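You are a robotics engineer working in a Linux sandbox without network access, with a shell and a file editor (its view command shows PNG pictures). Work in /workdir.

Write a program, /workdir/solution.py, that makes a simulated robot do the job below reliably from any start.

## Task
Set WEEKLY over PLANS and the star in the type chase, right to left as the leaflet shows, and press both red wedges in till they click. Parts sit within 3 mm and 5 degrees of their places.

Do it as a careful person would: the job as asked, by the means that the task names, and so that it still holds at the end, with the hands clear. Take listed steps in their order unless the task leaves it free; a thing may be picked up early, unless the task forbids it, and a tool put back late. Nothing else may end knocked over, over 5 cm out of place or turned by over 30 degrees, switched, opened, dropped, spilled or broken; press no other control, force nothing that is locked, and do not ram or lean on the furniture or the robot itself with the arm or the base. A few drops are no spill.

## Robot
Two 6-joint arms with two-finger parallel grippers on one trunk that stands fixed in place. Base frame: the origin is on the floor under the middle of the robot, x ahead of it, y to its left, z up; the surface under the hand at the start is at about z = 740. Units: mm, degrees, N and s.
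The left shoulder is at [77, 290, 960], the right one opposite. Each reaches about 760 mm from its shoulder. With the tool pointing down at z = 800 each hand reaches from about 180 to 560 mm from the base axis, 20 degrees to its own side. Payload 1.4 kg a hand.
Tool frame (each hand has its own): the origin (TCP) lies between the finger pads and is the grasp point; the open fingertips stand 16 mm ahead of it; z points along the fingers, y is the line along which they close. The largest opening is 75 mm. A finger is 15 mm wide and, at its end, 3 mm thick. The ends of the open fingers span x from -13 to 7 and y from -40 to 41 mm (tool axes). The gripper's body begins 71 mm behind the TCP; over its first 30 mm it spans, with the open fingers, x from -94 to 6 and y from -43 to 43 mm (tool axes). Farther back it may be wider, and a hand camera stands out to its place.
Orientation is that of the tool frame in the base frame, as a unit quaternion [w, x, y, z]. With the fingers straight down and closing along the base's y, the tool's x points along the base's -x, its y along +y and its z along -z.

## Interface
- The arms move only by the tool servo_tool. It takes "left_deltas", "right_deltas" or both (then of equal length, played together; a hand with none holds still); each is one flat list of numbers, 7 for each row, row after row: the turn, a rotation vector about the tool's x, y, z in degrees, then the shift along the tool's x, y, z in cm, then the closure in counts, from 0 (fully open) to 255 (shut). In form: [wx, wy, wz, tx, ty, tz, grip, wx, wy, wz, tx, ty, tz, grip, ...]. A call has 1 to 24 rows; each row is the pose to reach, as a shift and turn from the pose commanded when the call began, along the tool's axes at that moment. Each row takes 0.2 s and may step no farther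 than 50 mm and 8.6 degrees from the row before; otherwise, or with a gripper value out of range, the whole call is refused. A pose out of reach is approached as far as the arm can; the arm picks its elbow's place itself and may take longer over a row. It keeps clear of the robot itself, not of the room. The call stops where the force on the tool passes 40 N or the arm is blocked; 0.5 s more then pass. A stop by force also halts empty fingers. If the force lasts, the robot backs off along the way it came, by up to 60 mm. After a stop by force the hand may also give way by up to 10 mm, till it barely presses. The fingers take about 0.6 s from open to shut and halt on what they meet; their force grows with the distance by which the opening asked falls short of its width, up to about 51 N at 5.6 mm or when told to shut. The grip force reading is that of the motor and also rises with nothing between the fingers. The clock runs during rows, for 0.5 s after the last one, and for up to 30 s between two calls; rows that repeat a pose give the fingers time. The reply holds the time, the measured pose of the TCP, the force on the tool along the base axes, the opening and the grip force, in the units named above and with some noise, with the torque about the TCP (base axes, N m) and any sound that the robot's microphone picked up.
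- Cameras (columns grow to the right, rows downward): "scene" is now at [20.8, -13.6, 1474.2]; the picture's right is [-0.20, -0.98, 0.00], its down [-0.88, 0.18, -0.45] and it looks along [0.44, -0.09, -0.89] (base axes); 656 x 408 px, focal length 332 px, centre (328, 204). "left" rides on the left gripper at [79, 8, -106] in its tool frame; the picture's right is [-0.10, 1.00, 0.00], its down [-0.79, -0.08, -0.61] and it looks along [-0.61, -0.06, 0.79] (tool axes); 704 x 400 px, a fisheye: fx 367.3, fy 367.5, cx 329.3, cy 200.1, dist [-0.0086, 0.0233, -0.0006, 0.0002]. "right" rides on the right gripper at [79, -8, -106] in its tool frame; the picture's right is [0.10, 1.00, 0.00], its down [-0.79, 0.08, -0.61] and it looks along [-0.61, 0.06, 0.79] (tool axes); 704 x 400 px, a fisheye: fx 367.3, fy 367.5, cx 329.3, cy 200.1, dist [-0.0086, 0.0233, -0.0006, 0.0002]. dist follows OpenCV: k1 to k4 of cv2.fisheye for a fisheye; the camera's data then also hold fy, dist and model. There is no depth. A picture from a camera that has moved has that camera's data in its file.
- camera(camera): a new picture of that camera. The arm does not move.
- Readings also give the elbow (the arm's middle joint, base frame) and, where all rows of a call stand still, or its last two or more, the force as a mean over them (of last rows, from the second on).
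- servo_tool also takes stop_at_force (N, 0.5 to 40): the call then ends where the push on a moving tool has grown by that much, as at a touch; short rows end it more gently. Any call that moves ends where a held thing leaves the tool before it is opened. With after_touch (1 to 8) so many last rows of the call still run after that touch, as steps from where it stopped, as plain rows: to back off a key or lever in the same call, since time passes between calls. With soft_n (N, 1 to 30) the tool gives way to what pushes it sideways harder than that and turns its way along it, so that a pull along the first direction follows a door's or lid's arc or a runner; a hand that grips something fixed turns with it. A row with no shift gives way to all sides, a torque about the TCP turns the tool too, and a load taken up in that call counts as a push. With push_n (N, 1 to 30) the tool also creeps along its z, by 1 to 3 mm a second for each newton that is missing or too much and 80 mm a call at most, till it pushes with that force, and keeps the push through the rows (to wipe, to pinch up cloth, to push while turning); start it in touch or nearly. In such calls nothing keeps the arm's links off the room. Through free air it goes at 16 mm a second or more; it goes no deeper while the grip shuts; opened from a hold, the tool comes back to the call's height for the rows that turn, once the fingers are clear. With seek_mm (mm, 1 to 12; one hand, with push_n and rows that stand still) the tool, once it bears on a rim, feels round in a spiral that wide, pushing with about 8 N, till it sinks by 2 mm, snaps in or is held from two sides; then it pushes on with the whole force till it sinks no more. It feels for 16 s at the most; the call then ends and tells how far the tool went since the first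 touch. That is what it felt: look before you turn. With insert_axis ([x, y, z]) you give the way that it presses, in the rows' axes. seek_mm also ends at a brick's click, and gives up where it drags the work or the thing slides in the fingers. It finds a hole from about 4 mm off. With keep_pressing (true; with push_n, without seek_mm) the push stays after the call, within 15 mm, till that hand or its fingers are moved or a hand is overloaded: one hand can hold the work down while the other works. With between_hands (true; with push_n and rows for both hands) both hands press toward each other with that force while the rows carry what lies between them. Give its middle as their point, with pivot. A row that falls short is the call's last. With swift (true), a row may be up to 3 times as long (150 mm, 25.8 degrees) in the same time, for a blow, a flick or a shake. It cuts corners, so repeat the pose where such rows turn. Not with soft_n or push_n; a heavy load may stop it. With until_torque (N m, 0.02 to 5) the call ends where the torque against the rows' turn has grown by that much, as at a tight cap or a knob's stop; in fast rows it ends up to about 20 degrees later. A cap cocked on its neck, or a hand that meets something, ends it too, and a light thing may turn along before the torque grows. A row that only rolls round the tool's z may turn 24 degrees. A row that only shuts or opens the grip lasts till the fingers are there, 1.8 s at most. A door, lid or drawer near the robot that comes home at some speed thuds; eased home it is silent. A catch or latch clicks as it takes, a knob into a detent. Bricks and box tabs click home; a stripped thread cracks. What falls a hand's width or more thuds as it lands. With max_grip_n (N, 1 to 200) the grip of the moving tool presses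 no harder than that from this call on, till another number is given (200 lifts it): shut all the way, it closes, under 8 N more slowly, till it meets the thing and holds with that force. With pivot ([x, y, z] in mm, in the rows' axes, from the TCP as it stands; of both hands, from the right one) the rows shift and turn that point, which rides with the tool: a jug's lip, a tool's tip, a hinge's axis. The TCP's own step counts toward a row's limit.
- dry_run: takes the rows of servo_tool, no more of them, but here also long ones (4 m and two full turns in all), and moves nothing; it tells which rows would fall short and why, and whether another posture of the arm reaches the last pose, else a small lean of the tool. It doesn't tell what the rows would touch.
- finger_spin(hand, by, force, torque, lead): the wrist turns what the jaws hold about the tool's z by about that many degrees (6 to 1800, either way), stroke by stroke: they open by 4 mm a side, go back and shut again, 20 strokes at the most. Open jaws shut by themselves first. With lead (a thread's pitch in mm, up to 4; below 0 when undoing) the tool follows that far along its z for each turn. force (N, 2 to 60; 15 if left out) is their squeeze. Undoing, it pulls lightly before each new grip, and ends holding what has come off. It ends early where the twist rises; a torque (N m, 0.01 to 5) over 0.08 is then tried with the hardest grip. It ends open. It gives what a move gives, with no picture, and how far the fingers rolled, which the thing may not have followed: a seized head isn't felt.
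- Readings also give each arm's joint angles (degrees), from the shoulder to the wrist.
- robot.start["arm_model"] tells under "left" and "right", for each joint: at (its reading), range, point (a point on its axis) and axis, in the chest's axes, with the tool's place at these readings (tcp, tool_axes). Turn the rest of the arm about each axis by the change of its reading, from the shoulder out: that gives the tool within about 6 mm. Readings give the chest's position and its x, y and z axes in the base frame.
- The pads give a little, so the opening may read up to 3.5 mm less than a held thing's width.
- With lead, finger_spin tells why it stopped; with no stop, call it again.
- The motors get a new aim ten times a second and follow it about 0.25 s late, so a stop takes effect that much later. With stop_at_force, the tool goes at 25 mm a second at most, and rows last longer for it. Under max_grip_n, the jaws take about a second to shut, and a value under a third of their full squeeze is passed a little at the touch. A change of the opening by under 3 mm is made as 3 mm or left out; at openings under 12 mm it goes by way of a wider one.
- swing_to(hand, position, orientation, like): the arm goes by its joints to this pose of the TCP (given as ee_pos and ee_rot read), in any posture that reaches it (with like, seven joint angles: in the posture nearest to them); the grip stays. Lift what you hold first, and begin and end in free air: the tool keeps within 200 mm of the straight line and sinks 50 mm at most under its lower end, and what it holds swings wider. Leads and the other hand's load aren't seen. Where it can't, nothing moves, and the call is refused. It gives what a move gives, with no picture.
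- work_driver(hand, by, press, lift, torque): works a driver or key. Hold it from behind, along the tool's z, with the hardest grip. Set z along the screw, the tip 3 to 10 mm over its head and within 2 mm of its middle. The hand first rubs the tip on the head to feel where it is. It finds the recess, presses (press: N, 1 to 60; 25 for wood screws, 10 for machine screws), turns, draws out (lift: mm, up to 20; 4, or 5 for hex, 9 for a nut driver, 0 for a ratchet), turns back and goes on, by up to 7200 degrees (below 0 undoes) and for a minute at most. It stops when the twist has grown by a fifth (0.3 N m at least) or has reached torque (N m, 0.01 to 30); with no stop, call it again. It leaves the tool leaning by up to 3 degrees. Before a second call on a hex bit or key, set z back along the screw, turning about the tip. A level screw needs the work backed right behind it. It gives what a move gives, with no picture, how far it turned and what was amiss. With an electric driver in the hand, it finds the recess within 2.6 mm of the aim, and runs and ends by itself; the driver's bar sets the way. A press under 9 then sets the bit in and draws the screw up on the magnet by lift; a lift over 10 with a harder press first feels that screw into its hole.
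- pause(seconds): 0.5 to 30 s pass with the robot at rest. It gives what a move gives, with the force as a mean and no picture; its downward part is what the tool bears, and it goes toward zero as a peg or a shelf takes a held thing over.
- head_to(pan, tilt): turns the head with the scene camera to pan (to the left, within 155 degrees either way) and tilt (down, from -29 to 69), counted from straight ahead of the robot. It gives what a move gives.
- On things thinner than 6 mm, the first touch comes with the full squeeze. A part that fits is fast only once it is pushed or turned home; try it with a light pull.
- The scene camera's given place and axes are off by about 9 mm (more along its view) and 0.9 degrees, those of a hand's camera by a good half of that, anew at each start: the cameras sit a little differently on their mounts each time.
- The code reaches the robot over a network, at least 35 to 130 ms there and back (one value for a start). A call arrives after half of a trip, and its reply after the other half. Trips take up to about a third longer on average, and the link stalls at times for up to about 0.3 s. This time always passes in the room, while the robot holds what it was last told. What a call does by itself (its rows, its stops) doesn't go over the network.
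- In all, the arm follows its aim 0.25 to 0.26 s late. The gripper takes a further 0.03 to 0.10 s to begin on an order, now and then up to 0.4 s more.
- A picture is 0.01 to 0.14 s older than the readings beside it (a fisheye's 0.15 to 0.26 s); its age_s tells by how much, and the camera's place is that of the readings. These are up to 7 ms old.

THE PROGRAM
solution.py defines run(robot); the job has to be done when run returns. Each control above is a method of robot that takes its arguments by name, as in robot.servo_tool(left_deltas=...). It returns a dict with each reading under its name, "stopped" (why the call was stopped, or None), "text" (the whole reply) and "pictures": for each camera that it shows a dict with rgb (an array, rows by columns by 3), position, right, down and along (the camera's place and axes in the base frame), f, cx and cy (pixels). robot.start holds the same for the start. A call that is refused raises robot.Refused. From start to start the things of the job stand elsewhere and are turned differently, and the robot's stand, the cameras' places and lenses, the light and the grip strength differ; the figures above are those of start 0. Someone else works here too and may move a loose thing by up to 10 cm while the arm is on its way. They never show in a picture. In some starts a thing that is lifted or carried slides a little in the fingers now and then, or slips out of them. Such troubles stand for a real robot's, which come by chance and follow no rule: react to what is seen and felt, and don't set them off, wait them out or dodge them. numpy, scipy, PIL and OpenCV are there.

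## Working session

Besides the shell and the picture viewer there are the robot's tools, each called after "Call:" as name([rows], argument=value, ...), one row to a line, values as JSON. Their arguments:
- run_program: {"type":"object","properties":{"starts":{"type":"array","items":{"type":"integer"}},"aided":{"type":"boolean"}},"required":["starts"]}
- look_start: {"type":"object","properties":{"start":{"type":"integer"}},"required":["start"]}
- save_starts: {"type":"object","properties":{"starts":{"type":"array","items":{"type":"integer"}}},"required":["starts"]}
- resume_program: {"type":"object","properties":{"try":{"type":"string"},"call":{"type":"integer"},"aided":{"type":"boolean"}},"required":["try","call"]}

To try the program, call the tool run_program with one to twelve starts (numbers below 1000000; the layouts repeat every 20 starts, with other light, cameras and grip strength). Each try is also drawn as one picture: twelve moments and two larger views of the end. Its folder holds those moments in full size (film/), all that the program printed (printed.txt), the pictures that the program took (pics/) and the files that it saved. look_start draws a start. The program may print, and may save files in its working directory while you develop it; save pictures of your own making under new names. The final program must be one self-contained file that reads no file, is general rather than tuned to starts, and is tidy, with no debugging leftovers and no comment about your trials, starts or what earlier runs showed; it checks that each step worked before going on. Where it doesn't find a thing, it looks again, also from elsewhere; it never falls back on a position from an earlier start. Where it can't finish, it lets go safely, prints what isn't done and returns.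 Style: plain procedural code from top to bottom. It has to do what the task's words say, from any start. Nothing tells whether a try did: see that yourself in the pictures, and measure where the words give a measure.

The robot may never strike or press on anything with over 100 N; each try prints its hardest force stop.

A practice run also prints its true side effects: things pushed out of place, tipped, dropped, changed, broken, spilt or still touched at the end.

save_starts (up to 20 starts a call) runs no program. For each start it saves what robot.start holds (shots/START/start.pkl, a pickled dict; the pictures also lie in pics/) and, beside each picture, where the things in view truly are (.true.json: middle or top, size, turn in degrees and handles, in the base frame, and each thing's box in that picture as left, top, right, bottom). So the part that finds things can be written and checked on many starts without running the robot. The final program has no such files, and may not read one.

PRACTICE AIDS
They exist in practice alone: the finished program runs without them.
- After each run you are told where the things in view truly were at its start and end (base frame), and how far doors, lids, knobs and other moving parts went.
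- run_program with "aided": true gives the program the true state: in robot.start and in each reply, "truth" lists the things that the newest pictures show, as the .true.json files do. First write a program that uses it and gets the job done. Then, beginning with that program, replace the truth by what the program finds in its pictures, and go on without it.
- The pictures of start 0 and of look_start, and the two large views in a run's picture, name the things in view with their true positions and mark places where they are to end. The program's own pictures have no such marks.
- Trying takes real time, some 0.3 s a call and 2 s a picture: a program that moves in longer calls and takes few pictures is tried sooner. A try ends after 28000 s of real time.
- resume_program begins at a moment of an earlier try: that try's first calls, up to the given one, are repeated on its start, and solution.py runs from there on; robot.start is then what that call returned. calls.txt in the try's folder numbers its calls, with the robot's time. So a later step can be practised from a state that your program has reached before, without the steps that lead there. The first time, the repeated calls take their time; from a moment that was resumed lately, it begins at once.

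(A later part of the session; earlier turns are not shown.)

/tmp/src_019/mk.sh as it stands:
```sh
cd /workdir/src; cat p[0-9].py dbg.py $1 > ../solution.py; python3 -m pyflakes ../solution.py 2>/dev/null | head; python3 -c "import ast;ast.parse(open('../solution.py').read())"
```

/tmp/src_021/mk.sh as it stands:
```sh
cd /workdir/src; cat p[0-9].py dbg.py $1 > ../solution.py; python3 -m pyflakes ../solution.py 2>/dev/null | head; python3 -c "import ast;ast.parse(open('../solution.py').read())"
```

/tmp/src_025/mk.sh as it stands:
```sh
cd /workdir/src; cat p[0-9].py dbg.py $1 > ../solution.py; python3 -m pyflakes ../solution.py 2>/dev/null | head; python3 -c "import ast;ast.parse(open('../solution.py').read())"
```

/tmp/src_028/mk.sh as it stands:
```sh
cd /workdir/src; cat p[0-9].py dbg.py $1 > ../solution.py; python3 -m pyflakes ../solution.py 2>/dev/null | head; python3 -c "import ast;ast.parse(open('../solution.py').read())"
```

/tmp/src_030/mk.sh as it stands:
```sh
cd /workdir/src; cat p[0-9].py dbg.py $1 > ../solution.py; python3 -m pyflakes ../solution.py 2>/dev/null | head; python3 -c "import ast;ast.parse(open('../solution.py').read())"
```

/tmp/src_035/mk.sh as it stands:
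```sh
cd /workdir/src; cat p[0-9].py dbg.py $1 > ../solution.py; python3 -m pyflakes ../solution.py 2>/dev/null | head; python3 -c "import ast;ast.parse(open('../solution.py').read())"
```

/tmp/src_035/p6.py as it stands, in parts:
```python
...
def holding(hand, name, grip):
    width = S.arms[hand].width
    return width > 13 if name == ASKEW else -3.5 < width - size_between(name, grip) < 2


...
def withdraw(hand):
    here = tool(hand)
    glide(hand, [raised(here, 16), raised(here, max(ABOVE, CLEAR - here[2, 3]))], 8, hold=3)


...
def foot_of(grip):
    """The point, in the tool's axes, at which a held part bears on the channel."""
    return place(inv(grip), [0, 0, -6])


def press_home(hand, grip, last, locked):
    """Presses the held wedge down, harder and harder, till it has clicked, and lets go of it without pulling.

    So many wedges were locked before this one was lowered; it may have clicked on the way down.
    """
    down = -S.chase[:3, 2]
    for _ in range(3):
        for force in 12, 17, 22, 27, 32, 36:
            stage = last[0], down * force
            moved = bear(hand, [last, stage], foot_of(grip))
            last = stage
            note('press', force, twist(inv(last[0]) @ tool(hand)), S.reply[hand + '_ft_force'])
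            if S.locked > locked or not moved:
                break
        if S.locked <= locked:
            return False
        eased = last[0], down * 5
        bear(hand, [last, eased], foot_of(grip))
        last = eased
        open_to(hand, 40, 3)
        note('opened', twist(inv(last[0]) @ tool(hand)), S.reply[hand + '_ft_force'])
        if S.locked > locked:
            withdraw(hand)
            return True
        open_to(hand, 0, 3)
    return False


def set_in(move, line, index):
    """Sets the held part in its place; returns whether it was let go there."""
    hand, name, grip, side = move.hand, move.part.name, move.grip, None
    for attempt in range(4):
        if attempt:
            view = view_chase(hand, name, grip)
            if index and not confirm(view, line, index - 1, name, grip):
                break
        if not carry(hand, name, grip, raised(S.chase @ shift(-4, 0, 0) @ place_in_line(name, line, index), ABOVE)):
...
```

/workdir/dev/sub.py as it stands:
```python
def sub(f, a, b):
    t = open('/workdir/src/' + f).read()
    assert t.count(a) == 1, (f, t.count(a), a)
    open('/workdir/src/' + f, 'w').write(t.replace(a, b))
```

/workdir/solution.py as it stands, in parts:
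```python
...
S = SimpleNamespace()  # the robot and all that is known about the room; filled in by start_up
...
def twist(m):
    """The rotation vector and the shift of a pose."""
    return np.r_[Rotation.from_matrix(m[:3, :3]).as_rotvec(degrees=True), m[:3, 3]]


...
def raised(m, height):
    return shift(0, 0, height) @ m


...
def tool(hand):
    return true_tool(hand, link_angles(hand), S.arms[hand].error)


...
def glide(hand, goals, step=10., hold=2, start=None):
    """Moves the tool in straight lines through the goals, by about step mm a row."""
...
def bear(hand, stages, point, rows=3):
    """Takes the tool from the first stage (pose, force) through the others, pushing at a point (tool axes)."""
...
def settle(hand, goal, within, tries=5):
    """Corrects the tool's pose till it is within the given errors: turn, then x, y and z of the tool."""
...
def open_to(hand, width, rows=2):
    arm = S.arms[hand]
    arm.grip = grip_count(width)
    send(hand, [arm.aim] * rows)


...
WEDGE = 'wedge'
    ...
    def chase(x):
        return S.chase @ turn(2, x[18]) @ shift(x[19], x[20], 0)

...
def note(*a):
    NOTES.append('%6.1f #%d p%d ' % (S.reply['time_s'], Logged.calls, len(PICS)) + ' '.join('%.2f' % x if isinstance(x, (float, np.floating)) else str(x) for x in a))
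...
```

```bash
cd /workdir && cat src/p2.py
```

```text
# ---------------------------------------------------------------- the things

TABLE, TRAY = 740, 746
CELL = 4  # of the map of the table, whose rows run along x
MAP_X, MAP_Y = np.arange(140, 741, CELL), np.arange(-600, 601, CELL)
LEAFLET_LEAN = .3
CHASE_HALF, CHASE_HEIGHT = (89.1, 52), 20  # its frame: the middle of its top, x against the arrow
CHANNEL_END, CHANNEL_MIDDLE, CHANNEL_HALF, CHANNEL_DEPTH = 75.05, 26.05, 12.35, 10
LINES = {1: 'WEEKLY', -1: 'PLANS*'}
WEDGE = 'wedge'
BLANK = 'blank'  # a block whose face is not uppermost
ASKEW = 'askew'  # a part that rests in no known way
PLACES = ([(name, line, index) for line, letters in LINES.items() for index, name in enumerate(letters)]
          + [(WEDGE, line, len(letters)) for line, letters in LINES.items()])
WIDTH = {'W': 28.9, 'E': 19.6, 'K': 22., 'L': 17.8, 'Y': 21.5, 'P': 19.7, 'A': 23., 'N': 24.4, 'S': 18., '*': 26.6,
         'M': 27., 'R': 22., 'T': 21., WEDGE: 18., BLANK: 21., ASKEW: 33.}
RELIEF = 2  # how far a letter's face stands above its wood
# The letters' faces as they are seen from above, that is mirrored; a bar parts an outline from its hole.
FACES = {
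    'W': '-8.4,-10 -3.1,-10 0,4.5 3.1,-10 8.4,-10 13.2,10 8.8,10 5.6,-5 2.5,10 -2.5,10 -5.6,-5 -8.8,10 -13.2,10',
    'E': '-8.1,-10 8.1,-10 8.1,10 -7.7,10 -7.7,6.4 3.8,6.4 3.8,2 -7,2 -7,-1.7 3.8,-1.7 3.8,-6.4 -8.1,-6.4',
    'K': '5.2,-10 9.6,-10 9.6,10 5.2,10 5.2,.9 -3.4,10 -9,10 -.4,1.5 -9.6,-10 -4.3,-10 3.2,-.8 5.2,-3',
    'L': '-7.5,-10 7.5,-10 7.5,10 3,10 3,-6.5 -7.5,-6.5',
    'Y': '-2.3,-10 2.3,-10 2.3,-1.8 9.4,10 4.6,10 0,2 -4.6,10 -9.4,10 -2.3,-1.8',
    'P': '4.1,-10 8.4,-10 8.4,10 -1.4,10 -5.1,9.3 -7.9,7.3 -8.5,3.7 -7.8,.1 -5.1,-2.4 -1.6,-3.2 4.1,-3.2 | '
         '4.1,6.5 4.1,.5 -1.3,.5 -3.4,1.5 -3.9,3.6 -3.2,5.6 -1.2,6.5',
    'A': '-10.1,-10 -5.6,-10 -3.9,-4.9 3.9,-4.9 5.6,-10 10.1,-10 2.7,10 -2.7,10 | -2.8,-1.6 0,6.9 2.8,-1.6',
    'N': '-10.5,-10 -4.3,-10 5.8,4.7 5.8,-10 10.5,-10 10.5,10 4.3,10 -5.8,-4.7 -5.8,10 -10.5,10',
    'S': '-3.7,4.3 -2.4,6.4 -.2,6.9 1.9,6.3 2.5,5 2.2,2.7 .3,2.4 -5.8,.4 -7.5,-1.8 -7.6,-5.2 -6.9,-8 -3.8,-10 '
         '-.2,-10.3 3.5,-9.8 6.6,-7.9 7.7,-4.7 4.2,-3.9 2.5,-6.4 -.2,-6.9 -2.8,-6.5 -3.7,-4.8 -3.3,-2.5 -1.1,-2.1 '
         '4.9,-.1 6.8,2.3 6.8,5.3 5.9,8.1 3.2,9.9 -.2,10.2 -3.9,9.9 -6.5,8.1 -7.3,5',
    '*': '0,10.4 -2.9,2.9 -11,2.5 -4.7,-2.5 -6.8,-10.4 0,-5.9 6.8,-10.4 4.7,-2.5 11,2.5 2.9,2.9',
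    'M': '-11.9,-10 -7.5,-10 -7.5,6.6 -2,-10 2,-10 7.5,6.6 7.5,-10 11.9,-10 11.9,10 5.1,10 0,-4.4 -5.1,10 -11.9,10',
    'R': '5,-10 9.4,-10 9.4,10 -2.1,10 -5.7,9.2 -8.1,7 -8.5,3.7 -7.6,.4 -4.5,-2 -9.4,-10 -4.4,-10 0,-2.6 5,-2.6 | '
         '5,6.6 5,1.1 -1.7,1.1 -3.5,2.2 -3.9,3.8 -3.4,5.5 -1.7,6.6',
    'T': '-2.3,-10 2.3,-10 2.3,6.5 8.9,6.5 8.9,10 -8.9,10 -8.9,6.5 -2.3,6.5'}
OUTLINES = {name: [np.array([point.split(',') for point in loop.split()], float) for loop in text.split('|')]
            for name, text in FACES.items()}
TAPER = np.array([2.9, .6, 7.6])  # of the wedge's foot: by how much it narrows along x and y, and its height
CORNERS = np.array(list(itertools.product((-1, 1), repeat=3)))
# The right hand's fingers as its camera sees them (tool axes, y from each finger's inner face).
FINGER_CHAINS = [
    (-1, [(2.7, -25.1, -67.3), (4.6, -23.8, -49.3), (5.5, -7.4, -11.8), (5.1, -2.6, 16.8), (3.6, .15, 17.5),
          (-10, .64, 12), (-41.6, -1.06, -24.5)]),
    (-1, [(5.8, 9.1, -63.7), (5.5, 31.6, -63.5)]),
    (-1, [(1.6, 35.9, -63), (2.6, 35.5, -71.4)]),
    (1, [(-43.9, 1.8, -27.2), (-8, -.14, 14), (4.3, .43, 16.5), (5.4, 3.1, 16), (5.6, 7.8, -11.7),
         (5.7, 25.3, -54), (5.4, 25.5, -67.1)])]


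def half_size(name):
    """A part's frame is at its middle, with x along its line and z out of its face."""
    return np.array([WIDTH[name] / 2, 16.5 if name == ASKEW else 12, 10.5 if name == WEDGE else 11.5])


def solid(name):
    """The corners of a part's wood, or of the wedge."""
    half = half_size(name)
    points = CORNERS * half
    if name != WEDGE:
        return np.minimum(points, half - [0, 0, RELIEF])
    foot = points[points[:, 2] < 0]
    return np.vstack([points[points[:, 2] > 0], foot + TAPER * [0, 0, 1], foot - np.sign(foot) * TAPER * [1, 1, 0]])


def slot(name, line, index):
    """The place of a part in the chase's frame."""
    before = sum(WIDTH[letter] + .2 for letter in LINES[line][:index])
    x = CHANNEL_END - before - WIDTH[name] / 2 if name != WEDGE else -before / 2
    return shift(x, line * CHANNEL_MIDDLE, half_size(name)[2] - CHANNEL_DEPTH)


# ---------------------------------------------------------------- pictures

def camera_pose(picture):
    m = shift(*picture['position'])
    m[:3, :3] = Rotation.from_matrix(np.c_[picture['right'], picture['down'], picture['along']]).as_matrix()
    return m


def photograph(camera):
    reply = S.robot.camera(camera=camera)
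    listen(reply)
    return reply['pictures'][camera]


def make_view(picture, camera):
    rgb = picture['rgb'].astype(np.float32)
    return SimpleNamespace(lens=picture, rgb=rgb, camera=camera, hidden=np.zeros(rgb.shape[:2], np.uint8),
                           light=cv2.GaussianBlur(((rgb + 4) / 120) ** 2.2, (0, 0), .7))


def look(hand):
    """A picture from a hand's camera, with the camera's true pose and the fingers marked as hiding things."""
    arm = S.arms[hand]
    if not arm.still:
        take_readings(S.robot.pause(seconds=.6))
        arm.still = True
    picture = photograph(hand)
    arm.q = inverse(hand, camera_pose(picture) @ inv(arm.given_mount))
    view = make_view(picture, tool(hand) @ arm.mount)
    view.hand, view.q, view.tool, view.width = hand, link_angles(hand), tool(hand), arm.width
    hide_fingers(view, 2 if arm.calibrated else 16)
    return view


def project(view, points):
    """The pixels of points given in the base frame."""
    lens = view.lens
    x, y, z = np.moveaxis(place(inv(view.camera), points), -1, 0)
    if 'dist' in lens:
        r = np.hypot(x, y) + 1e-9
        angle = np.arctan2(r, z)
        scale = angle * np.polyval([*lens['dist'][::-1], 1], angle ** 2) / r
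    else:
        scale = 1 / np.maximum(z, 1)
    return np.stack([lens['f'] * x * scale + lens['cx'], lens.get('fy', lens['f']) * y * scale + lens['cy']], -1)


def finger_chains(hand, width):
    chains = [np.array(chain) + [0, side * width / 2, 0] for side, chain in FINGER_CHAINS]
    return chains if hand == 'right' else [chain[::-1] * [1, -1, 1] for chain in chains]


def hide_fingers(view, margin):
    chains = finger_chains(view.hand, view.width)
    for chain in (chains[0], chains[3]):
        outline = project(view, place(view.tool, chain))
        outline = np.vstack([outline, [outline[-1, 0], 500], [outline[0, 0], 500]]).astype(np.int32)
        cv2.fillPoly(view.hidden, [outline], 1)
        cv2.polylines(view.hidden, [outline], True, 1, 2 * margin)
    view.hidden[315:] = 1
    view.room = cv2.distanceTransform(np.pad(1 - view.hidden[1:-1, 1:-1], 1), cv2.DIST_L2, 3)  # to the nearest of those


def hidden_by(view, parts):
    """The view's hidden pixels together with those of the given parts (name, pose)."""
    hidden = view.hidden.copy()
    for name, m in parts:
        pixels = project(view, place(m, CORNERS * (half_size(name) + 1.5)))
        cv2.fillConvexPoly(hidden, cv2.convexHull(pixels.astype(np.int32)), 1)
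    return hidden


def without(view, parts):
    """The view with the given parts (name, pose) hidden."""
    return SimpleNamespace(**{**vars(view), 'hidden': hidden_by(view, parts)})


def flatten(view, frame, half_x, half_y, scale):
    """The picture of the frame's xy plane as seen square on, with x to the right and y downward."""
    xs, ys = (np.arange(-round(half * scale), round(half * scale) + 1) / scale for half in (half_x, half_y))
    x, y = np.meshgrid(xs, ys)
    pixels = project(view, place(frame, np.stack([x, y, 0 * x], -1))).astype(np.float32)
    rgb = cv2.remap(view.rgb, pixels, None, cv2.INTER_LINEAR, borderMode=cv2.BORDER_REPLICATE)
    return rgb, cv2.remap(view.hidden, pixels, None, cv2.INTER_NEAREST, borderValue=1) == 0


# ---------------------------------------------------------------- fitting models to edges

BRIGHT, WARM, RED, ANY = np.full(3, 1 / 3), np.array([.6, .4, 0]), np.array([.8, -.5, -.3]), np.zeros(3)


def edges(a, b, colour, step):
    """Points on the edges from a to b, as rows of point, direction and the colour that is stronger to their left."""
    length = norm(b - a, axis=1)
    span = np.maximum(length - 1.5, 0)
    count = np.maximum(1, np.round(span / step)).astype(int)
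    edge = np.repeat(np.arange(len(a)), count)
    share = (np.arange(len(edge)) - (np.cumsum(count) - count)[edge] + .5) / count[edge] - .5
    along = unit(b - a)[edge]
    return np.c_[(a + b)[edge] / 2 + along * (share * span[edge])[:, None], along, np.tile(colour, (len(edge), 1))]


def loop_edges(loop, z, eye):
    """The ends of a level outline's edges, and how far the eye lies to the right of each."""
    a = np.c_[np.asarray(loop, float), np.full(len(loop), float(z))]
    b = np.roll(a, -1, 0)
    return a, b, np.cross(eye - a, unit(b - a))[:, 2]


def rectangle(x, y, half_x, half_y):
    return np.array([(-1, -1), (1, -1), (1, 1), (-1, 1)]) * [half_x, half_y] + [x, y]


ARROW = np.array([(24.1, 0), (36.3, -6.05), (36.3, -2), (66.3, -2), (66.3, 2), (36.3, 2), (36.3, 6.05)])
MARKS = [rectangle(-81.95, line * CHANNEL_MIDDLE, 5.15, 9.05) for line in LINES]


def chase_model(_, eye):
    a, b, facing = loop_edges(rectangle(0, 0, *CHASE_HALF), 0, eye)
    far, near, foot = facing < -3, facing > .14 * eye[2], np.array([0, 0, CHASE_HEIGHT])
    rows = [edges(a[far], b[far], ANY, 3), edges(a[near], b[near], BRIGHT, 3),
            edges(a[near] - foot, b[near] - foot, -WARM, 6), edges(*loop_edges(ARROW, 0, eye)[:2], WARM, 1.5)]
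    for line, mark in zip(LINES, MARKS):
        rows.append(edges(*loop_edges(mark, 0, eye)[:2], RED, 1.5))
        for z, bevel, colour, step in (0, .3, BRIGHT, 3), (-CHANNEL_DEPTH, 0, -BRIGHT, 6):
            outline = rectangle(0, line * CHANNEL_MIDDLE, CHANNEL_END + bevel, CHANNEL_HALF + bevel)
            a, b, facing = loop_edges(outline[::-1], z, eye)
            rows.append(edges(a[facing > .14 * eye[2]], b[facing > .14 * eye[2]], colour, step))
    return np.vstack(rows)


def silhouette(points, eye, colour, step=1.5):
    ahead = unit(points.mean(0) - eye)
    right = unit(np.cross(ahead, np.eye(3)[abs(ahead).argmin()]))
    rays = (points - eye) / ((points - eye) @ ahead)[:, None]
    flat = np.c_[rays @ right, rays @ np.cross(right, ahead)].astype(np.float32)
    a = points[cv2.convexHull(flat * 100, returnPoints=False).ravel()]
    return edges(a, np.roll(a, -1, 0), colour, step)


def part_model(name, up=(0, 0, 1)):
    """The edges of a part whose side with the normal up is uppermost."""
    points, top = solid(name), half_size(name)[2]
    axis = np.abs(up).argmax()
    up = np.eye(3)[axis] * np.sign(up[axis])
    roof = points[points @ up > (points @ up).max() - 4.5]
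    across = np.roll(up, 1)
    roof = roof[np.arctan2((roof - roof.mean(0)) @ np.cross(up, across), (roof - roof.mean(0)) @ across).argsort()]

    def model(_, eye):
        rows = [silhouette(points, eye, ANY, 2.)]
        if name not in OUTLINES or up[2] < 1:
            a, b = roof, np.roll(roof, -1, 0)
            near = np.cross(eye - a, unit(b - a)) @ up > .2 * norm(eye)
            rows.append(edges(a[near], b[near], BRIGHT, 1.5))
        for loop in OUTLINES.get(name, []) if eye[2] - top > .25 * norm(eye) else []:
            a, b, facing = loop_edges(loop, top, eye)
            wall = np.outer(facing > 0, [0, 0, RELIEF])
            rows.append(edges(a - wall, b - wall, -WARM, 1.2))
        return np.vstack(rows)
    return model


def find_edges(view, m, rows, reach, hidden):
    """Looks across each model point for its edge: pixel, normal, offset of the edge, weight, and whether in view."""
    points, colour = place(m, rows[:, :3]), rows[:, 6:]
    pixels = project(view, points)
    along = unit(project(view, place(m, rows[:, :3] + .2 * rows[:, 3:6])) - pixels)
    normal = np.c_[-along[:, 1], along[:, 0]]
    offsets = np.arange(-reach - 1.5, reach + 1.6, .5)
    grid = pixels[:, None] + offsets[:, None] * normal[:, None]
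    profile = sum(cv2.remap(view.light, (grid + k * along[:, None]).astype(np.float32), None, cv2.INTER_LINEAR,
                            borderMode=cv2.BORDER_REPLICATE) for k in (-1, 0, 1)) / 3
    fall, offsets = profile[:, :-2] - profile[:, 2:], offsets[1:-1]
    grey = fall.mean(2)
    step = np.where(colour.any(1)[:, None], (fall * colour[:, None]).sum(2),
                    np.hypot(grey, 1.5 * norm(fall - grey[..., None], axis=2)))
    strength = step * 2.5 / (cv2.blur(profile.mean(2), (9, 1))[:, 1:-1] + .01) ** .77
    peak = (step[:, 1:-1] >= step[:, :-2]) & (step[:, 1:-1] > step[:, 2:])
    merit = np.where(peak, strength[:, 1:-1], 0) * np.exp(-(offsets[1:-1] / reach) ** 2)
    i, k = np.arange(len(rows)), merit.argmax(1) + 1
    before, at, after = step[i, k - 1], step[i, k], step[i, k + 1]
    found = offsets[k] + np.clip(.25 * (before - after) / np.minimum(before - 2 * at + after, -1e-6), -.5, .5)
    size = np.array(hidden.shape[::-1])
    column, row = np.clip(np.round(pixels), 0, size - 1).astype(int).T
    seen = ((pixels > 4) & (pixels < size - 5)).all(1) & (hidden[row, column] == 0)
    weight = np.clip(strength[i, k] * np.where(colour.any(1), 3.3, 2.2) - .5, 0, 1) * seen
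    return pixels, normal, found, weight * (merit.max(1) > 0), seen


def fit(views, guess, model, sigma, reaches=(5, 3, 2, 2), covers=()):
    """Moves a model from its guessed pose onto the edges in the views; sigma is how far off the guess may be.

    The result holds the pose, the share of the visible model that lies on edges, how many points do, and the
    support: the share that is near edges among the points that tell of x, or of y if that is less.
    """
    v, prior = np.zeros(6), np.diag(1 / np.square(np.array(sigma, float)))
    hidden = [hidden_by(view, covers) for view in views]
    for reach in reaches:
        m, parts = guess @ pose(v), []
        for view, mask in zip(views, hidden):
            rows = model(view, (inv(m) @ view.camera)[:3, 3])
            pixels, normal, found, weight, seen = find_edges(view, m, rows, reach, mask)
            rates = [((project(view, place(guess @ pose(v + .05 * e), rows[:, :3])) - pixels) * normal).sum(1) / .05
                     for e in np.eye(6)]
            parts.append((np.stack(rates, 1), found, weight, seen))
        rates, found, weight, seen = (np.concatenate(column) for column in zip(*parts))
        change = np.zeros(6)
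        for k in range(8):
            trust = weight / (1 + ((found - rates @ change) / max(.6, reach * .6 * .7 ** k)) ** 2) ** 2
            weighted = rates.T * trust * 2
            change = np.linalg.solve(weighted @ rates + prior, weighted @ found - prior @ v)
        v = v + change
    telling = rates[:, 3:5] ** 2 / (rates[:, 3:5] ** 2 + 1e-9).sum(1, keepdims=True)
    support = (weight * (abs(found - rates @ change) < 1.2)) @ telling / (seen @ telling + 4)
    return SimpleNamespace(pose=guess @ pose(v), share=trust.sum() / max(seen.sum(), 1), points=trust.sum(),
                           support=support.min())


# ---------------------------------------------------------------- finding the chase

def drawn(polygons, frame, half, scale):
    """A square picture of level polygons, given in the frame, in the layout that flatten has."""
    size = 2 * round(half * scale) + 1
    image = np.zeros((size * 4, size * 4), np.uint8)
    loops = [place(frame, np.c_[p, np.zeros(len(p))])[:, :2] * scale * 4 + size * 2 - .5 for p in polygons]
    cv2.fillPoly(image, [np.round(p * 16).astype(np.int32) for p in loops], 255, shift=4)
    return cv2.resize(image, (size, size), interpolation=cv2.INTER_AREA).astype(np.float32) / 255


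def colour_ratios(rgb):
    """How warm (red over blue) and how red (red over green) the pixels are, as logarithms."""
    level = np.log(rgb + 6)
    return level[..., 0] - level[..., 2], level[..., 0] - level[..., 1]


def chase_guesses(view, centre, radius, count=3):
    """The likeliest poses of the chase around a point: a grey frame on the warmer table, with two red marks."""
    scale, half = .25, 116
    frame = shift(centre[0], centre[1], TABLE + CHASE_HEIGHT)
    rgb, seen = flatten(view, frame, radius + half, radius + half, 2 * scale)
    warm, red = colour_ratios(cv2.GaussianBlur(rgb, (0, 0), 1)[::2, ::2])
    seen, grey = seen[::2, ::2], warm + .3 * np.log(rgb[::2, ::2].mean(2) + 6)
    if seen.sum() < 500:
        return []
    low, high = np.percentile(grey[seen], [8, 75])
    grey = (np.clip((high + low - 2 * grey) / (high - low + .01), -1, 1) * seen).astype(np.float32)
    red = (np.clip((red - np.median(red[seen]) - .2) / .4, 0, 1) * seen).astype(np.float32)
    outline, found = rectangle(0, 0, *CHASE_HALF), []
    channels = [rectangle(0, line * CHANNEL_MIDDLE, CHANNEL_END, CHANNEL_HALF) for line in LINES]
    for yaw in range(0, 360, 5):
        m = turn(2, yaw)
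        body, marks = drawn([outline] + channels + MARKS, m, half, scale), drawn(MARKS, m, half, scale)
        ring = drawn([rectangle(0, 0, 103, 66), rectangle(0, 0, 91, 54)], m, half, scale)
        score = (cv2.matchTemplate(grey, body / body.sum() - ring / ring.sum(), cv2.TM_CCORR)
                 + cv2.matchTemplate(red, marks / marks.sum(), cv2.TM_CCORR))
        _, best, _, at = cv2.minMaxLoc(score)
        x, y = (np.array(at) - (score.shape[0] - 1) / 2) / scale
        found.append((best, frame @ shift(x, y, 0) @ m))
    guesses = []
    for _, m in sorted(found, key=lambda f: -f[0]):
        if len(guesses) < count and all(apart(m, g) > 25 or m[:2, 0] @ g[:2, 0] < .95 for g in guesses):
            guesses.append(m)
    return guesses
```

```bash
cd /workdir && sed -n 150,309p src/p1.py; cat src/x10.py; cat src/x6.py; cat dev/sub.py
```

```text
STIFFNESS = np.array([1400, 1400, 1400, 175, 175, 175])  # N mm for each degree that a joint is off its command


def read_pose(reply, hand):
    w, x, y, z = reply[hand + '_ee_rot']
    m = shift(*reply[hand + '_ee_pos'])
    m[:3, :3] = Rotation.from_quat([x, y, z, w]).as_matrix()
    return m


def listen(reply):
    """Keeps count of the wedges that are locked: one snaps as it takes and pops as it comes free."""
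    for sound in re.findall(r'\b(snap|pop)\b', reply['text']):
        S.locked = max(0, S.locked + (1 if sound == 'snap' else -1))


def take_readings(reply):
    for hand, arm in S.arms.items():
        arm.q = inverse(hand, read_pose(reply, hand))
        arm.width = reply[hand + '_width']
    S.reply = reply
    listen(reply)


def link_angles(hand):
    arm = S.arms[hand]
    return arm.q + PLAY * np.clip(arm.aim - arm.q, -1, 1)


def tool(hand):
    return true_tool(hand, link_angles(hand), S.arms[hand].error)


def send(hand, aims, **options):
    """Commands the joint angles one after the other, in as many rows and calls as they need."""
    arm = S.arms[hand]
    steps = []
    for a, b in zip([arm.aim] + aims, aims):
        step = twist(inv(forward(hand, a)) @ forward(hand, b))
        count = 1 + int(max(norm(step[:3]) / 8.2, norm(step[3:]) / 47))
        steps += [a + (b - a) * (i + 1) / count for i in range(count)]
    for first in range(0, len(steps), 20):
        origin, rows = inv(forward(hand, arm.aim)), []
        for aim in steps[first:first + 20]:
            v = twist(origin @ forward(hand, aim))
            rows += [*v[:3].tolist(), *(v[3:] / 10).tolist(), arm.grip]
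        reply = S.robot.servo_tool(**{hand + '_deltas': rows}, **options)
        take_readings(reply)
        arm.aim, arm.still = aim, len(steps) > 2 and np.allclose(steps[-3], aim)
        if reply['stopped'] or any('out of reach' in key for key in reply):
            arm.aim, arm.stopped_at = arm.q, tool(hand)
            if not reply['stopped']:
                find_command(hand)
            arm.lost = True
            return False
    return True


def drive(hand, path, hold=2, start=None, leans=None):
    """Takes the joints along a path; each command leads its joint by what friction holds it back."""
    arm = S.arms[hand]
    last = link_angles(hand) if start is None else start
    lead, aims = np.clip(arm.aim - SAG - arm.q, -FRICTION, FRICTION) * .5, []
    for q, lean in zip(path, leans or itertools.repeat(0)):
        moving = abs(q - last) > .04
        lead = np.where(moving, FRICTION * np.sign(q - last), lead)
        last = np.where(moving, q, last)
        aims.append(np.clip(q - PLAY * np.clip(lead + lean, -1, 1) + lead + lean + SAG, JOINT_LOW - 4, JOINT_HIGH + 4))
    return send(hand, aims + aims[-1:] * hold)


def glide(hand, goals, step=10., hold=2, start=None):
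    """Moves the tool in straight lines through the goals, by about step mm a row."""
    last, path = tool(hand) if start is None else start, []
    for goal in goals:
        v = twist(inv(last) @ goal)
        count = 1 + int(max(norm(v[:3]) / 4, norm(v[3:]) / step))
        path += [joints_for(hand, last @ pose(v * (i + 1) / count)) for i in range(count)]
        last = goal
    return drive(hand, path, hold, None if start is None else joints_for(hand, start))


def lean_for(hand, q, point, force):
    """How far the commands have to lie beyond the joint angles for a point (tool axes) to push with a force."""
    points = np.array([place(true_tool(hand, q + e, S.arms[hand].error), point) for e in np.eye(7, 6) * .1])
    return (points[:6] - points[6]) / np.radians(.1) @ force / STIFFNESS


def bear(hand, stages, point, rows=3):
    """Takes the tool from the first stage (pose, force) through the others, pushing at a point (tool axes)."""
    path, leans = [], []
    for (a, first), (b, second) in zip(stages, stages[1:]):
        for t in np.arange(1, rows + 1) / rows:
            path.append(joints_for(hand, a @ pose(twist(inv(a) @ b) * t)))
            leans.append(lean_for(hand, path[-1], point, first + (second - first) * t))
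    return drive(hand, path, 2, joints_for(hand, stages[0][0]), leans)


def travel(hand, goal):
    """Takes the tool to a pose above the work by its joints, keeping it at its height and off the robot."""
    arm = S.arms[hand]
    here = tool(hand)
    a, b = link_angles(hand), joints_for(hand, goal)
    count = 3 + int(max(abs(b - a).max() / 6, norm(goal[:3, 3] - here[:3, 3]) / 35))
    path = []
    for t in (1 - np.cos(np.linspace(0, np.pi, count + 1)[1:])) / 2:
        m = true_tool(hand, a + (b - a) * t, arm.error)
        m[2, 3] = here[2, 3] + (goal[2, 3] - here[2, 3]) * t
        for dx, dz in sorted(itertools.product(range(0, 90, 10), range(0, 50, 10)), key=sum):
            if t > .999 or strain(hand, shift(dx, 0, dz) @ m) < np.inf:
                m = shift(dx, 0, dz) @ m
                break
        path.append(joints_for(hand, m))
    drive(hand, path, hold=3)
    if arm.lost or abs(arm.aim - arm.q).max() > 3.2:
        find_command(hand)
        drive(hand, [link_angles(hand) + (b - link_angles(hand)) * t for t in (.3, .7, 1)], hold=3)


def find_command(hand):
    """After a stop the commanded pose is unknown; this sets it to where the tool is."""
    arm = S.arms[hand]
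    here = read_pose(S.reply, hand)
    try:
        take_readings(S.robot.swing_to(hand=hand, position=S.reply[hand + '_ee_pos'],
                                       orientation=S.reply[hand + '_ee_rot'], like=S.reply[hand + '_joint angles']))
        arm.aim, arm.lost = inverse(hand, here), False
    except S.robot.Refused:
        pass


def settle(hand, goal, within, tries=5):
    """Corrects the tool's pose till it is within the given errors: turn, then x, y and z of the tool."""
    arm, within, urge = S.arms[hand], np.r_[2., 2., within], np.zeros(6)
    for _ in range(tries):
        q, back = link_angles(hand), inv(tool(hand))
        miss = twist(back @ goal) / within
        if (abs(miss) < 1).all():
            return
        rates = np.stack([twist(back @ true_tool(hand, q + .1 * e, arm.error)) / .1 / within for e in np.eye(6)], 1)
        options = []
        for chosen in list(itertools.product((0, 1), repeat=6))[1:]:  # each joint that moves brings its own scatter
            change = np.linalg.lstsq(rates * chosen, miss, rcond=None)[0]
            options.append((norm(rates @ change - miss) ** 2 + (.2 * norm(rates * chosen)) ** 2, change))
        change = min(options, key=lambda option: option[0])[1]
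        urge = np.where(urge * change > 1e-6, urge, 0)
        drive(hand, [q + change], leans=[urge])
        urge = np.where((link_angles(hand) - q) * change < .3 * change ** 2, np.clip(urge + change / 2, -.6, .6), 0)


def grip_count(width):
    return int(round(255 * (1 - width / 75)))


def open_to(hand, width, rows=2):
    arm = S.arms[hand]
    arm.grip = grip_count(width)
    send(hand, [arm.aim] * rows)


def run(robot):
    robot = Logged(robot)
    try:
        import glob
        unsnap(robot, glob.glob('/workdir/runs/022_start63/snap_W10*')[0])
        hand = 'left'
        rise(hand, 900)
        rng = np.random.default_rng(0); cam = np.array([21, -14, 1474]); opts = []
        for _ in range(40000):
            q = rng.uniform(JOINT_LOW + 10, JOINT_HIGH - 10); m = forward(hand, q); p = place(m, (-40, 0, -60))
            if 230 < p[0] < 380 and abs(p[1]) < 150 and p[2] > 1000 and m[0, 3] < 450 and m[2, 3] > 950:
                opts.append((abs(unit(cam - p) @ m[:3, 1]) - norm(cam - p) / 3000, q))
        q = max(opts, key=lambda o: o[0])[1]
        goal = true_tool(hand, q, S.arms[hand].error)
        S.arms[hand].grip = grip_count(36)
        a = link_angles(hand)
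        drive(hand, [a + (q - a) * t for t in np.linspace(0, 1, 30)[1:]], 4)
        robot.head_to(pan=-15, tilt=22)
        v = overview(); v.tool = tool(hand)
        note('pose', twist(v.tool))
        drive(hand, [q + (a - q) * t for t in np.linspace(0, 1, 30)[1:]], 4)
    finally: dump()

resume('015_start28/snap_wedge16_')
def sub(f, a, b):
    t = open('/workdir/src/' + f).read()
    assert t.count(a) == 1, (f, t.count(a), a)
    open('/workdir/src/' + f, 'w').write(t.replace(a, b))
```

```bash
cd /workdir/dev && python3 - <<'EOF'
from sub import sub
t = open('/workdir/src/p6.py').read()
a = t[t.index('def press_home('):t.index('def set_in(')]
b = '''def press_home(hand, grip, last, locked):
    """Presses the held wedge down, harder and harder, till it has clicked, and lets go of it without pulling.

    So many wedges were locked before this one was lowered; it may have clicked on the way down. One that is not
    locked is gripped anew where it stands, and higher up, as the fingers may have come to rest on the chase.
    """
    down, home = -S.chase[:3, 2], last[0]
    for attempt in range(3):
        for force in (12, 17, 22, 27, 32, 36) if attempt else (12, 17, 22, 27):
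            stage = home, down * force
            moved = bear(hand, [last, stage], foot_of(grip))
            last = stage
            note('press', force, twist(inv(home) @ tool(hand)), S.reply[hand + '_ft_force'])
            if S.locked > locked or not moved:
                break
        if attempt and S.locked <= locked:
            return False
        bear(hand, [last, (home, down * 5)], foot_of(grip))
        open_to(hand, 40, 3)
        note('opened', twist(inv(home) @ tool(hand)), S.reply[hand + '_ft_force'])
        if S.locked > locked:
            withdraw(hand)
            return True
        last = raised(home, 4), np.zeros(3)
        glide(hand, [last[0]], 3)
        settle(hand, last[0], (1.5, 1.5, 2, 1.2), 3)
        open_to(hand, 0, 3)
        note('regrip', S.arms[hand].width, twist(inv(last[0]) @ tool(hand)))
        if not holding(hand, WEDGE, grip):
            return False
    return False


'''
sub('p6.py', a, b)
EOF
cd /workdir; echo "resume('035_start321/snap_wedge16_')" > src/x11.py; sh src/mk.sh x11.py; tail -3 solution.py; ls runs/025_start77/ runs/035_start328 | tr '\n' ' '
```

```text
        unsnap(robot, glob.glob('/workdir/runs/' + pattern + '*')[0]); vars(S).setdefault('failures', []); vars(S).setdefault('mishap', False); vars(S).setdefault('locked', sum(n == WEDGE for n, _ in S.set.values()))
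    all_found = lambda: True
resume('035_start321/snap_wedge16_')
runs/025_start77/: calls.txt film film.png notes.txt pics printed.txt snap_A-12_558.pkl.gz snap_E11_210.pkl.gz snap_E12_261.pkl.gz snap_K13_308.pkl.gz snap_L-11_418.pkl.gz snap_L14_331.pkl.gz snap_N-13_600.pkl.gz snap_P-10_379.pkl.gz snap_S-14_659.pkl.gz snap_W10_72.pkl.gz snap_Y15_354.pkl.gz snap_star-15_679.pkl.gz snap_wedge-16_736.pkl.gz snap_wedge16_709.pkl.gz solution.py views.pkl  runs/035_start328: calls.txt film film.png notes.txt pics printed.txt snap_A-12_312.pkl.gz snap_E11_95.pkl.gz snap_E12_119.pkl.gz snap_K13_164.pkl.gz snap_L-11_285.pkl.gz snap_L14_189.pkl.gz snap_N-13_335.pkl.gz snap_P-10_248.pkl.gz snap_S-14_357.pkl.gz snap_W10_76.pkl.gz snap_Y15_213.pkl.gz snap_star-15_407.pkl.gz snap_wedge-16_465.pkl.gz snap_wedge16_434.pkl.gz solution.py views.pkl 
```

Call:
resume_program(try="035_start321", call=368)

```text
start 321: the program ran to its end; ended at 879 s after 81 calls; force stops 0; side effects: none; picture: runs/038_start321/film.png
truly, at the start (base frame, mm): type chase middle [388.0, -29.0, 750.0], turned -55.0 degrees; letter w type block middle [331.0, 335.0, 758.0], turned -27.0 degrees; letter e type block middle [445.0, -384.0, 758.0], turned 150.0 degrees; letter e type block middle [434.0, 385.0, 758.0], turned 119.0 degrees; letter k type block middle [310.0, -370.0, 758.0], turned -78.0 degrees; letter l type block middle [237.0, -214.0, 758.0], turned 97.0 degrees; letter y type block middle [333.0, 174.0, 758.0], turned 97.0 degrees; letter p type block middle [399.0, 340.0, 758.0], turned 21.0 degrees; letter l type block middle [309.0, -317.0, 758.0], turned 8.0 degrees; letter a type block middle [354.0, -344.0, 758.0], turned 121.0 degrees; letter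 n type block middle [357.0, 244.0, 758.0], turned -25.0 degrees; letter s type block middle [393.0, -275.0, 758.0], turned 40.0 degrees; star type block middle [353.0, 383.0, 758.0], turned -36.0 degrees; locking wedge middle [266.0, 233.0, 756.0], turned 163.0 degrees; locking wedge middle [221.0, 206.0, 756.0], turned 141.0 degrees; letter r type block middle [267.0, -367.0, 758.0], turned -86.0 degrees
truly, at the end (base frame, mm): type chase middle [387.0, -30.0, 750.0], turned -55.0 degrees; letter w type block middle [443.0, -65.0, 762.0], turned -55.0 degrees; letter e type block middle [429.0, -45.0, 762.0], turned -55.0 degrees; letter e type block middle [418.0, -29.0, 762.0], turned -55.0 degrees; letter k type block middle [406.0, -11.0, 762.0], turned -55.0 degrees; letter l type block middle [392.0, -82.0, 762.0], turned -55.0 degrees; letter y type block middle [383.0, 22.0, 762.0], turned -55.0 degrees; letter p type block middle [403.0, -98.0, 762.0], turned -55.0 degrees; letter l type block middle [394.0, 5.0, 762.0], turned -55.0 degrees; letter a type block middle [380.0, -65.0, 762.0], turned -55.0 degrees; letter n type block middle [367.0, -46.0, 762.0], turned -55.0 degrees; letter s type block middle [355.0, -29.0, 762.0], turned -55.0 degrees; star type block middle [342.0, -10.0, 762.0], turned -55.0 degrees; locking wedge middle [329.0, 9.0, 761.0], turned 126.0 degrees; locking wedge middle [371.0, 39.0, 761.0], turned -56.0 degrees; letter r type block middle [267.0, -367.0, 758.0], turned -86.0 degrees
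Both lines are set and locked.
```

```bash
cd /workdir && grep -v RESULT runs/038_start321/notes.txt | cut -c1-220; grep -v RESULT runs/025_start77/notes.txt | awk '{n=substr($2,2)+0; if (n>=736 && n<=775) print}' | cut -c1-200
```

```text
 726.0 #370 p1 chase 0.75 113.94 [ 0.   0.1 -0.   0.2  0.2  0.2]
 730.2 #372 p2 inspect wedge left [(0.49, [0, 0, 1], -55, 0.0), (0.49, [0, 0, 1], -55, 0.0), (0.46, [0, 0, 1], -172, 0.0), (0.46, [0, 0, 1], -172, 0.0)]
 735.0 #374 p3 inspect wedge left [(1.16, [0, 0, 1], -55, 0.0), (1.16, [0, 0, 1], -55, 0.0), (1.09, [0, 0, 1], -172, 0.0), (1.09, [0, 0, 1], -172, 0.0)]
 735.0 #374 p3 ===== wedge  right 5.78 [  0.1  -0.4 140.6 219.1 208.2 754.4] lean 24.22 None
 752.4 #380 p4 sight 0.64 [-0.   1.4  0.7 -1.2 -0.5 -2.1] 
 758.6 #384 p4 down [-0.4  0.2  0.  -0.7 -1.1  1.4]
 760.0 #385 p4 grip 23.10 [-0.5  0.1  0.  -0.6 -1.2  1.6]
 771.6 #390 p5 inhand 0.23 [ 0.   0.   0.   0.4 -0.  -0. ] 0.36 [-0.   0.1 -0.   2.5  1.2  1.2] 
 771.6 #390 p5 chase 0.63 52.33 [-0.  -0.1  0.2 -0.4 -2.1 -0.9]
 781.4 #397 p5 over [-0.5 -0.2 -0.2 -0.4 -0.7  0.2]
 783.2 #398 p5 dip [ 8.4  0.6 -0.1 -1.3  1.5  2.5] [0.1, -0.5, 2.8]
 786.6 #399 p5 home [-0.3  0.   0.4 -2.3 -0.4 -1.1] 3.53 [-3.4, -3.5, 6.6]
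 788.2 #400 p5 press 12 [-0.1 -0.3 -0.4 -4.1 -0.   1.1] [-2.4, -3.9, 12.0]
 789.8 #401 p5 press 17 [-0.  -0.5 -0.4 -5.   0.2  1.8] [-2.0, -2.0, 17.0]
 791.4 #402 p5 press 22 [-0.1 -0.8 -0.3 -6.2  0.1  2.6] [0.9, 2.7, 22.2]
 793.0 #403 p5 press 27 [-0.1 -0.7 -0.5 -7.5  0.9  4.4] [0.4, 2.5, 26.5]
 796.0 #405 p5 opened [ 1.5 -0.2 -0.1 -2.7 -6.2 -0.8] [0.6, 4.3, 6.6]
 801.6 #409 p5 regrip 22.90 [-0.1 -0.   0.5 -0.1 -0.9 -1. ]
 803.2 #410 p5 press 12 [ 0.4 -0.2  0.2 -3.4 -0.6 -2.5] [-0.4, -0.8, 14.8]
 803.2 #411 p5 !! servo_tool None ['heard: snap']
 804.8 #411 p5 press 17 [ 0.6 -0.5  0.3 -5.  -0.7 -1.2] [0.9, 3.4, 17.7]
 807.8 #413 p5 opened [ 0.4 -0.8  0.1 -5.  -1.9 -1.8] [-1.4, -1.5, 6.2]
 815.8 #417 p6 chase 0.93 189.33 [-0.  -0.2  0.4  1.6  1.8  0.2]
 826.5 #421 p7 inspect wedge left [(0.48, [0, 0, 1], 5, 0.0), (0.48, [0, 0, 1], 5, 0.0), (0.36, [0, 0, 1], 131, 0.0), (0.36, [0, 0, 1], 131, 0.0)]
 832.7 #424 p8 inspect wedge left [(1.12, [0, 0, 1], 5, 0.0), (1.12, [0, 0, 1], 5, 0.0), (0.76, [1, 0, 0], 162, 0.0), (0.76, [-1, 0, 0], 162, 0.0)]
 832.7 #424 p8 ===== wedge  left 1.50 [ -0.    0.2 -16.7 264.6 234.5 756. ] lean 0.21 None
 838.8 #427 p9 sight 0.59 [-0.   0.8  0.   0.6 -0.8  0.1] 
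 844.6 #431 p9 down [-0.4  0.4  0.2  1.4  0.4  0.5]
 846.0 #432 p9 grip 23.10 [-0.3  0.4  0.1  1.3  0.5  0.7]
 851.0 #435 p10 inhand 0.35 [ 0.  -0.1  0.   0.2  0.5 -0. ] 0.35 [ 0.  -0.1  0.   0.2  0.5 -0.1] 
 851.0 #435 p10 chase 0.60 108.70 [-0.1 -0.1  0.  -1.4 -1.1  0.6]
 856.1 #438 p10 over [ 0.2  0.1  0.1  0.1 -0.2  0. ]
 857.9 #439 p10 dip [ 8.9  0.4  0.  -1.3  2.2  6.1] [-0.2, -1.0, 6.7]
 861.3 #440 p10 home [ 0.2 -0.2  0.3  0.9  0.3 -1. ] 7.17 [-3.2, 3.4, 4.8]
 862.9 #441 p10 press 12 [-0.1 -0.1 -0.3 -0.1  0.9  1.7] [-3.2, 2.3, 10.9]
 862.9 #442 p10 !! servo_tool None ['heard: snap']
 864.5 #442 p10 press 17 [-0.1  0.1 -0.1  0.5  0.1  3. ] [1.4, 0.1, 16.2]
 867.5 #444 p10 opened [-0.2 -0.   0.   0.3  0.1  2.8] [-1.1, 1.5, 5.1]
 871.9 #447 p11 chase 0.75 107.70 [ 0.   0.1 -0.   0.2  0.4  0.5]
1436.2 #736 p137 chase 0.82 181.17 [ 0.   0.  -0.1 -0.1  0.5  0.7]
1440.0 #738 p138 inspect wedge left [(0.56, [0, 0, 1], -19, 0.0), (0.56, [0, 0, 1], -19, 0.0), (0.41, [1, 0, 0], 152, 0.0), (0.41, [-1, 0, 0], 152, 0.0)]
1447.2 #741 p139 inspect wedge left [(1.28, [0, 0, 1], -19, 0.0), (1.28, [0, 0, 1], -19, 0.0), (1.09, [0, 0, 1], 126, 0.0), (1.09, [0, 0, 1], 126, 0.0)]
1447.2 #741 p139 ===== wedge  right 2.38 [  0.7  -0.3 153.2 396.7  75.3 755.5] lean 5.45 None
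1466.5 #748 p140 sight 0.61 [-0.1  0.2 -0.7  0.8  2.3  1.1] T[[179.5   1.5  -3.   -0.6] tilt 0]
1475.3 #754 p140 down [ 0.3 -1.5  0.2 -0.7  0.5  2.2]
1476.8 #755 p140 grip 23.10 [ 0.4 -1.4  0.2 -0.6  0.3  2. ]
1487.5 #759 p141 inhand 0.15 [-0.  -0.   0.  -0.5 -0.  -0. ] 0.35 [-0.   0.   0.  -2.3  0.2  0.3] T[[179.9  -5.8   4.3   1.9] tilt 1]
1487.5 #759 p141 chase 0.93 126.99 [-0.2  0.2  0.  -0.8 -2.5 -0.4]
1495.2 #764 p141 over [ 0.1  0.1  0.  -1.6  0.1  0.4]
1497.1 #765 p141 dip [ 8.6  0.3 -0.1  0.4  0.8  6.5] [-2.3, -1.8, 5.8]
1500.5 #766 p141 home [ 0.1  0.   0.   1.3 -0.9 -0.8] 7.24 [-5.1, -3.1, 5.3]
1502.2 #767 p141 press 12 [-0.  -0.  -0.1 -0.7 -0.5  1.2] [-0.3, 0.0, 11.9]
1503.8 #768 p141 press 17 [ 0.2 -0.2 -0.2 -0.4 -0.3  2.4] [-2.8, -1.2, 17.7]
1505.5 #769 p141 press 22 [ 0.3 -0.2 -0.2 -0.6 -0.8  2.7] [-1.5, -0.1, 23.1]
1507.1 #770 p141 press 27 [ 0.3 -0.2 -0.1 -0.9 -1.5  3.3] [-2.5, -0.6, 26.9]
1508.8 #771 p141 press 32 [ 0.9  0.4 -0.   1.8 -3.1  8.8] [-1.9, -1.4, 31.1]
1508.8 #772 p141 !! servo_tool stopped in row 5 (right hand): the arm was blocked (hand on something outside); the commanded pose is now the measured one ['stopped in row 5 (right hand): the arm was b
1510.4 #772 p141 press 36 [ 0.2 -0.2 -0.2 -0.8 -0.3  1.1] [2.2, 0.0, 2.9]
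```

```bash
cd /workdir && sh src/mk.sh && tail -2 solution.py && cp -r src /tmp/src_039
```

```text
        unsnap(robot, glob.glob('/workdir/runs/' + pattern + '*')[0]); vars(S).setdefault('failures', []); vars(S).setdefault('mishap', False); vars(S).setdefault('locked', sum(n == WEDGE for n, _ in S.set.values()))
    all_found = lambda: True
```

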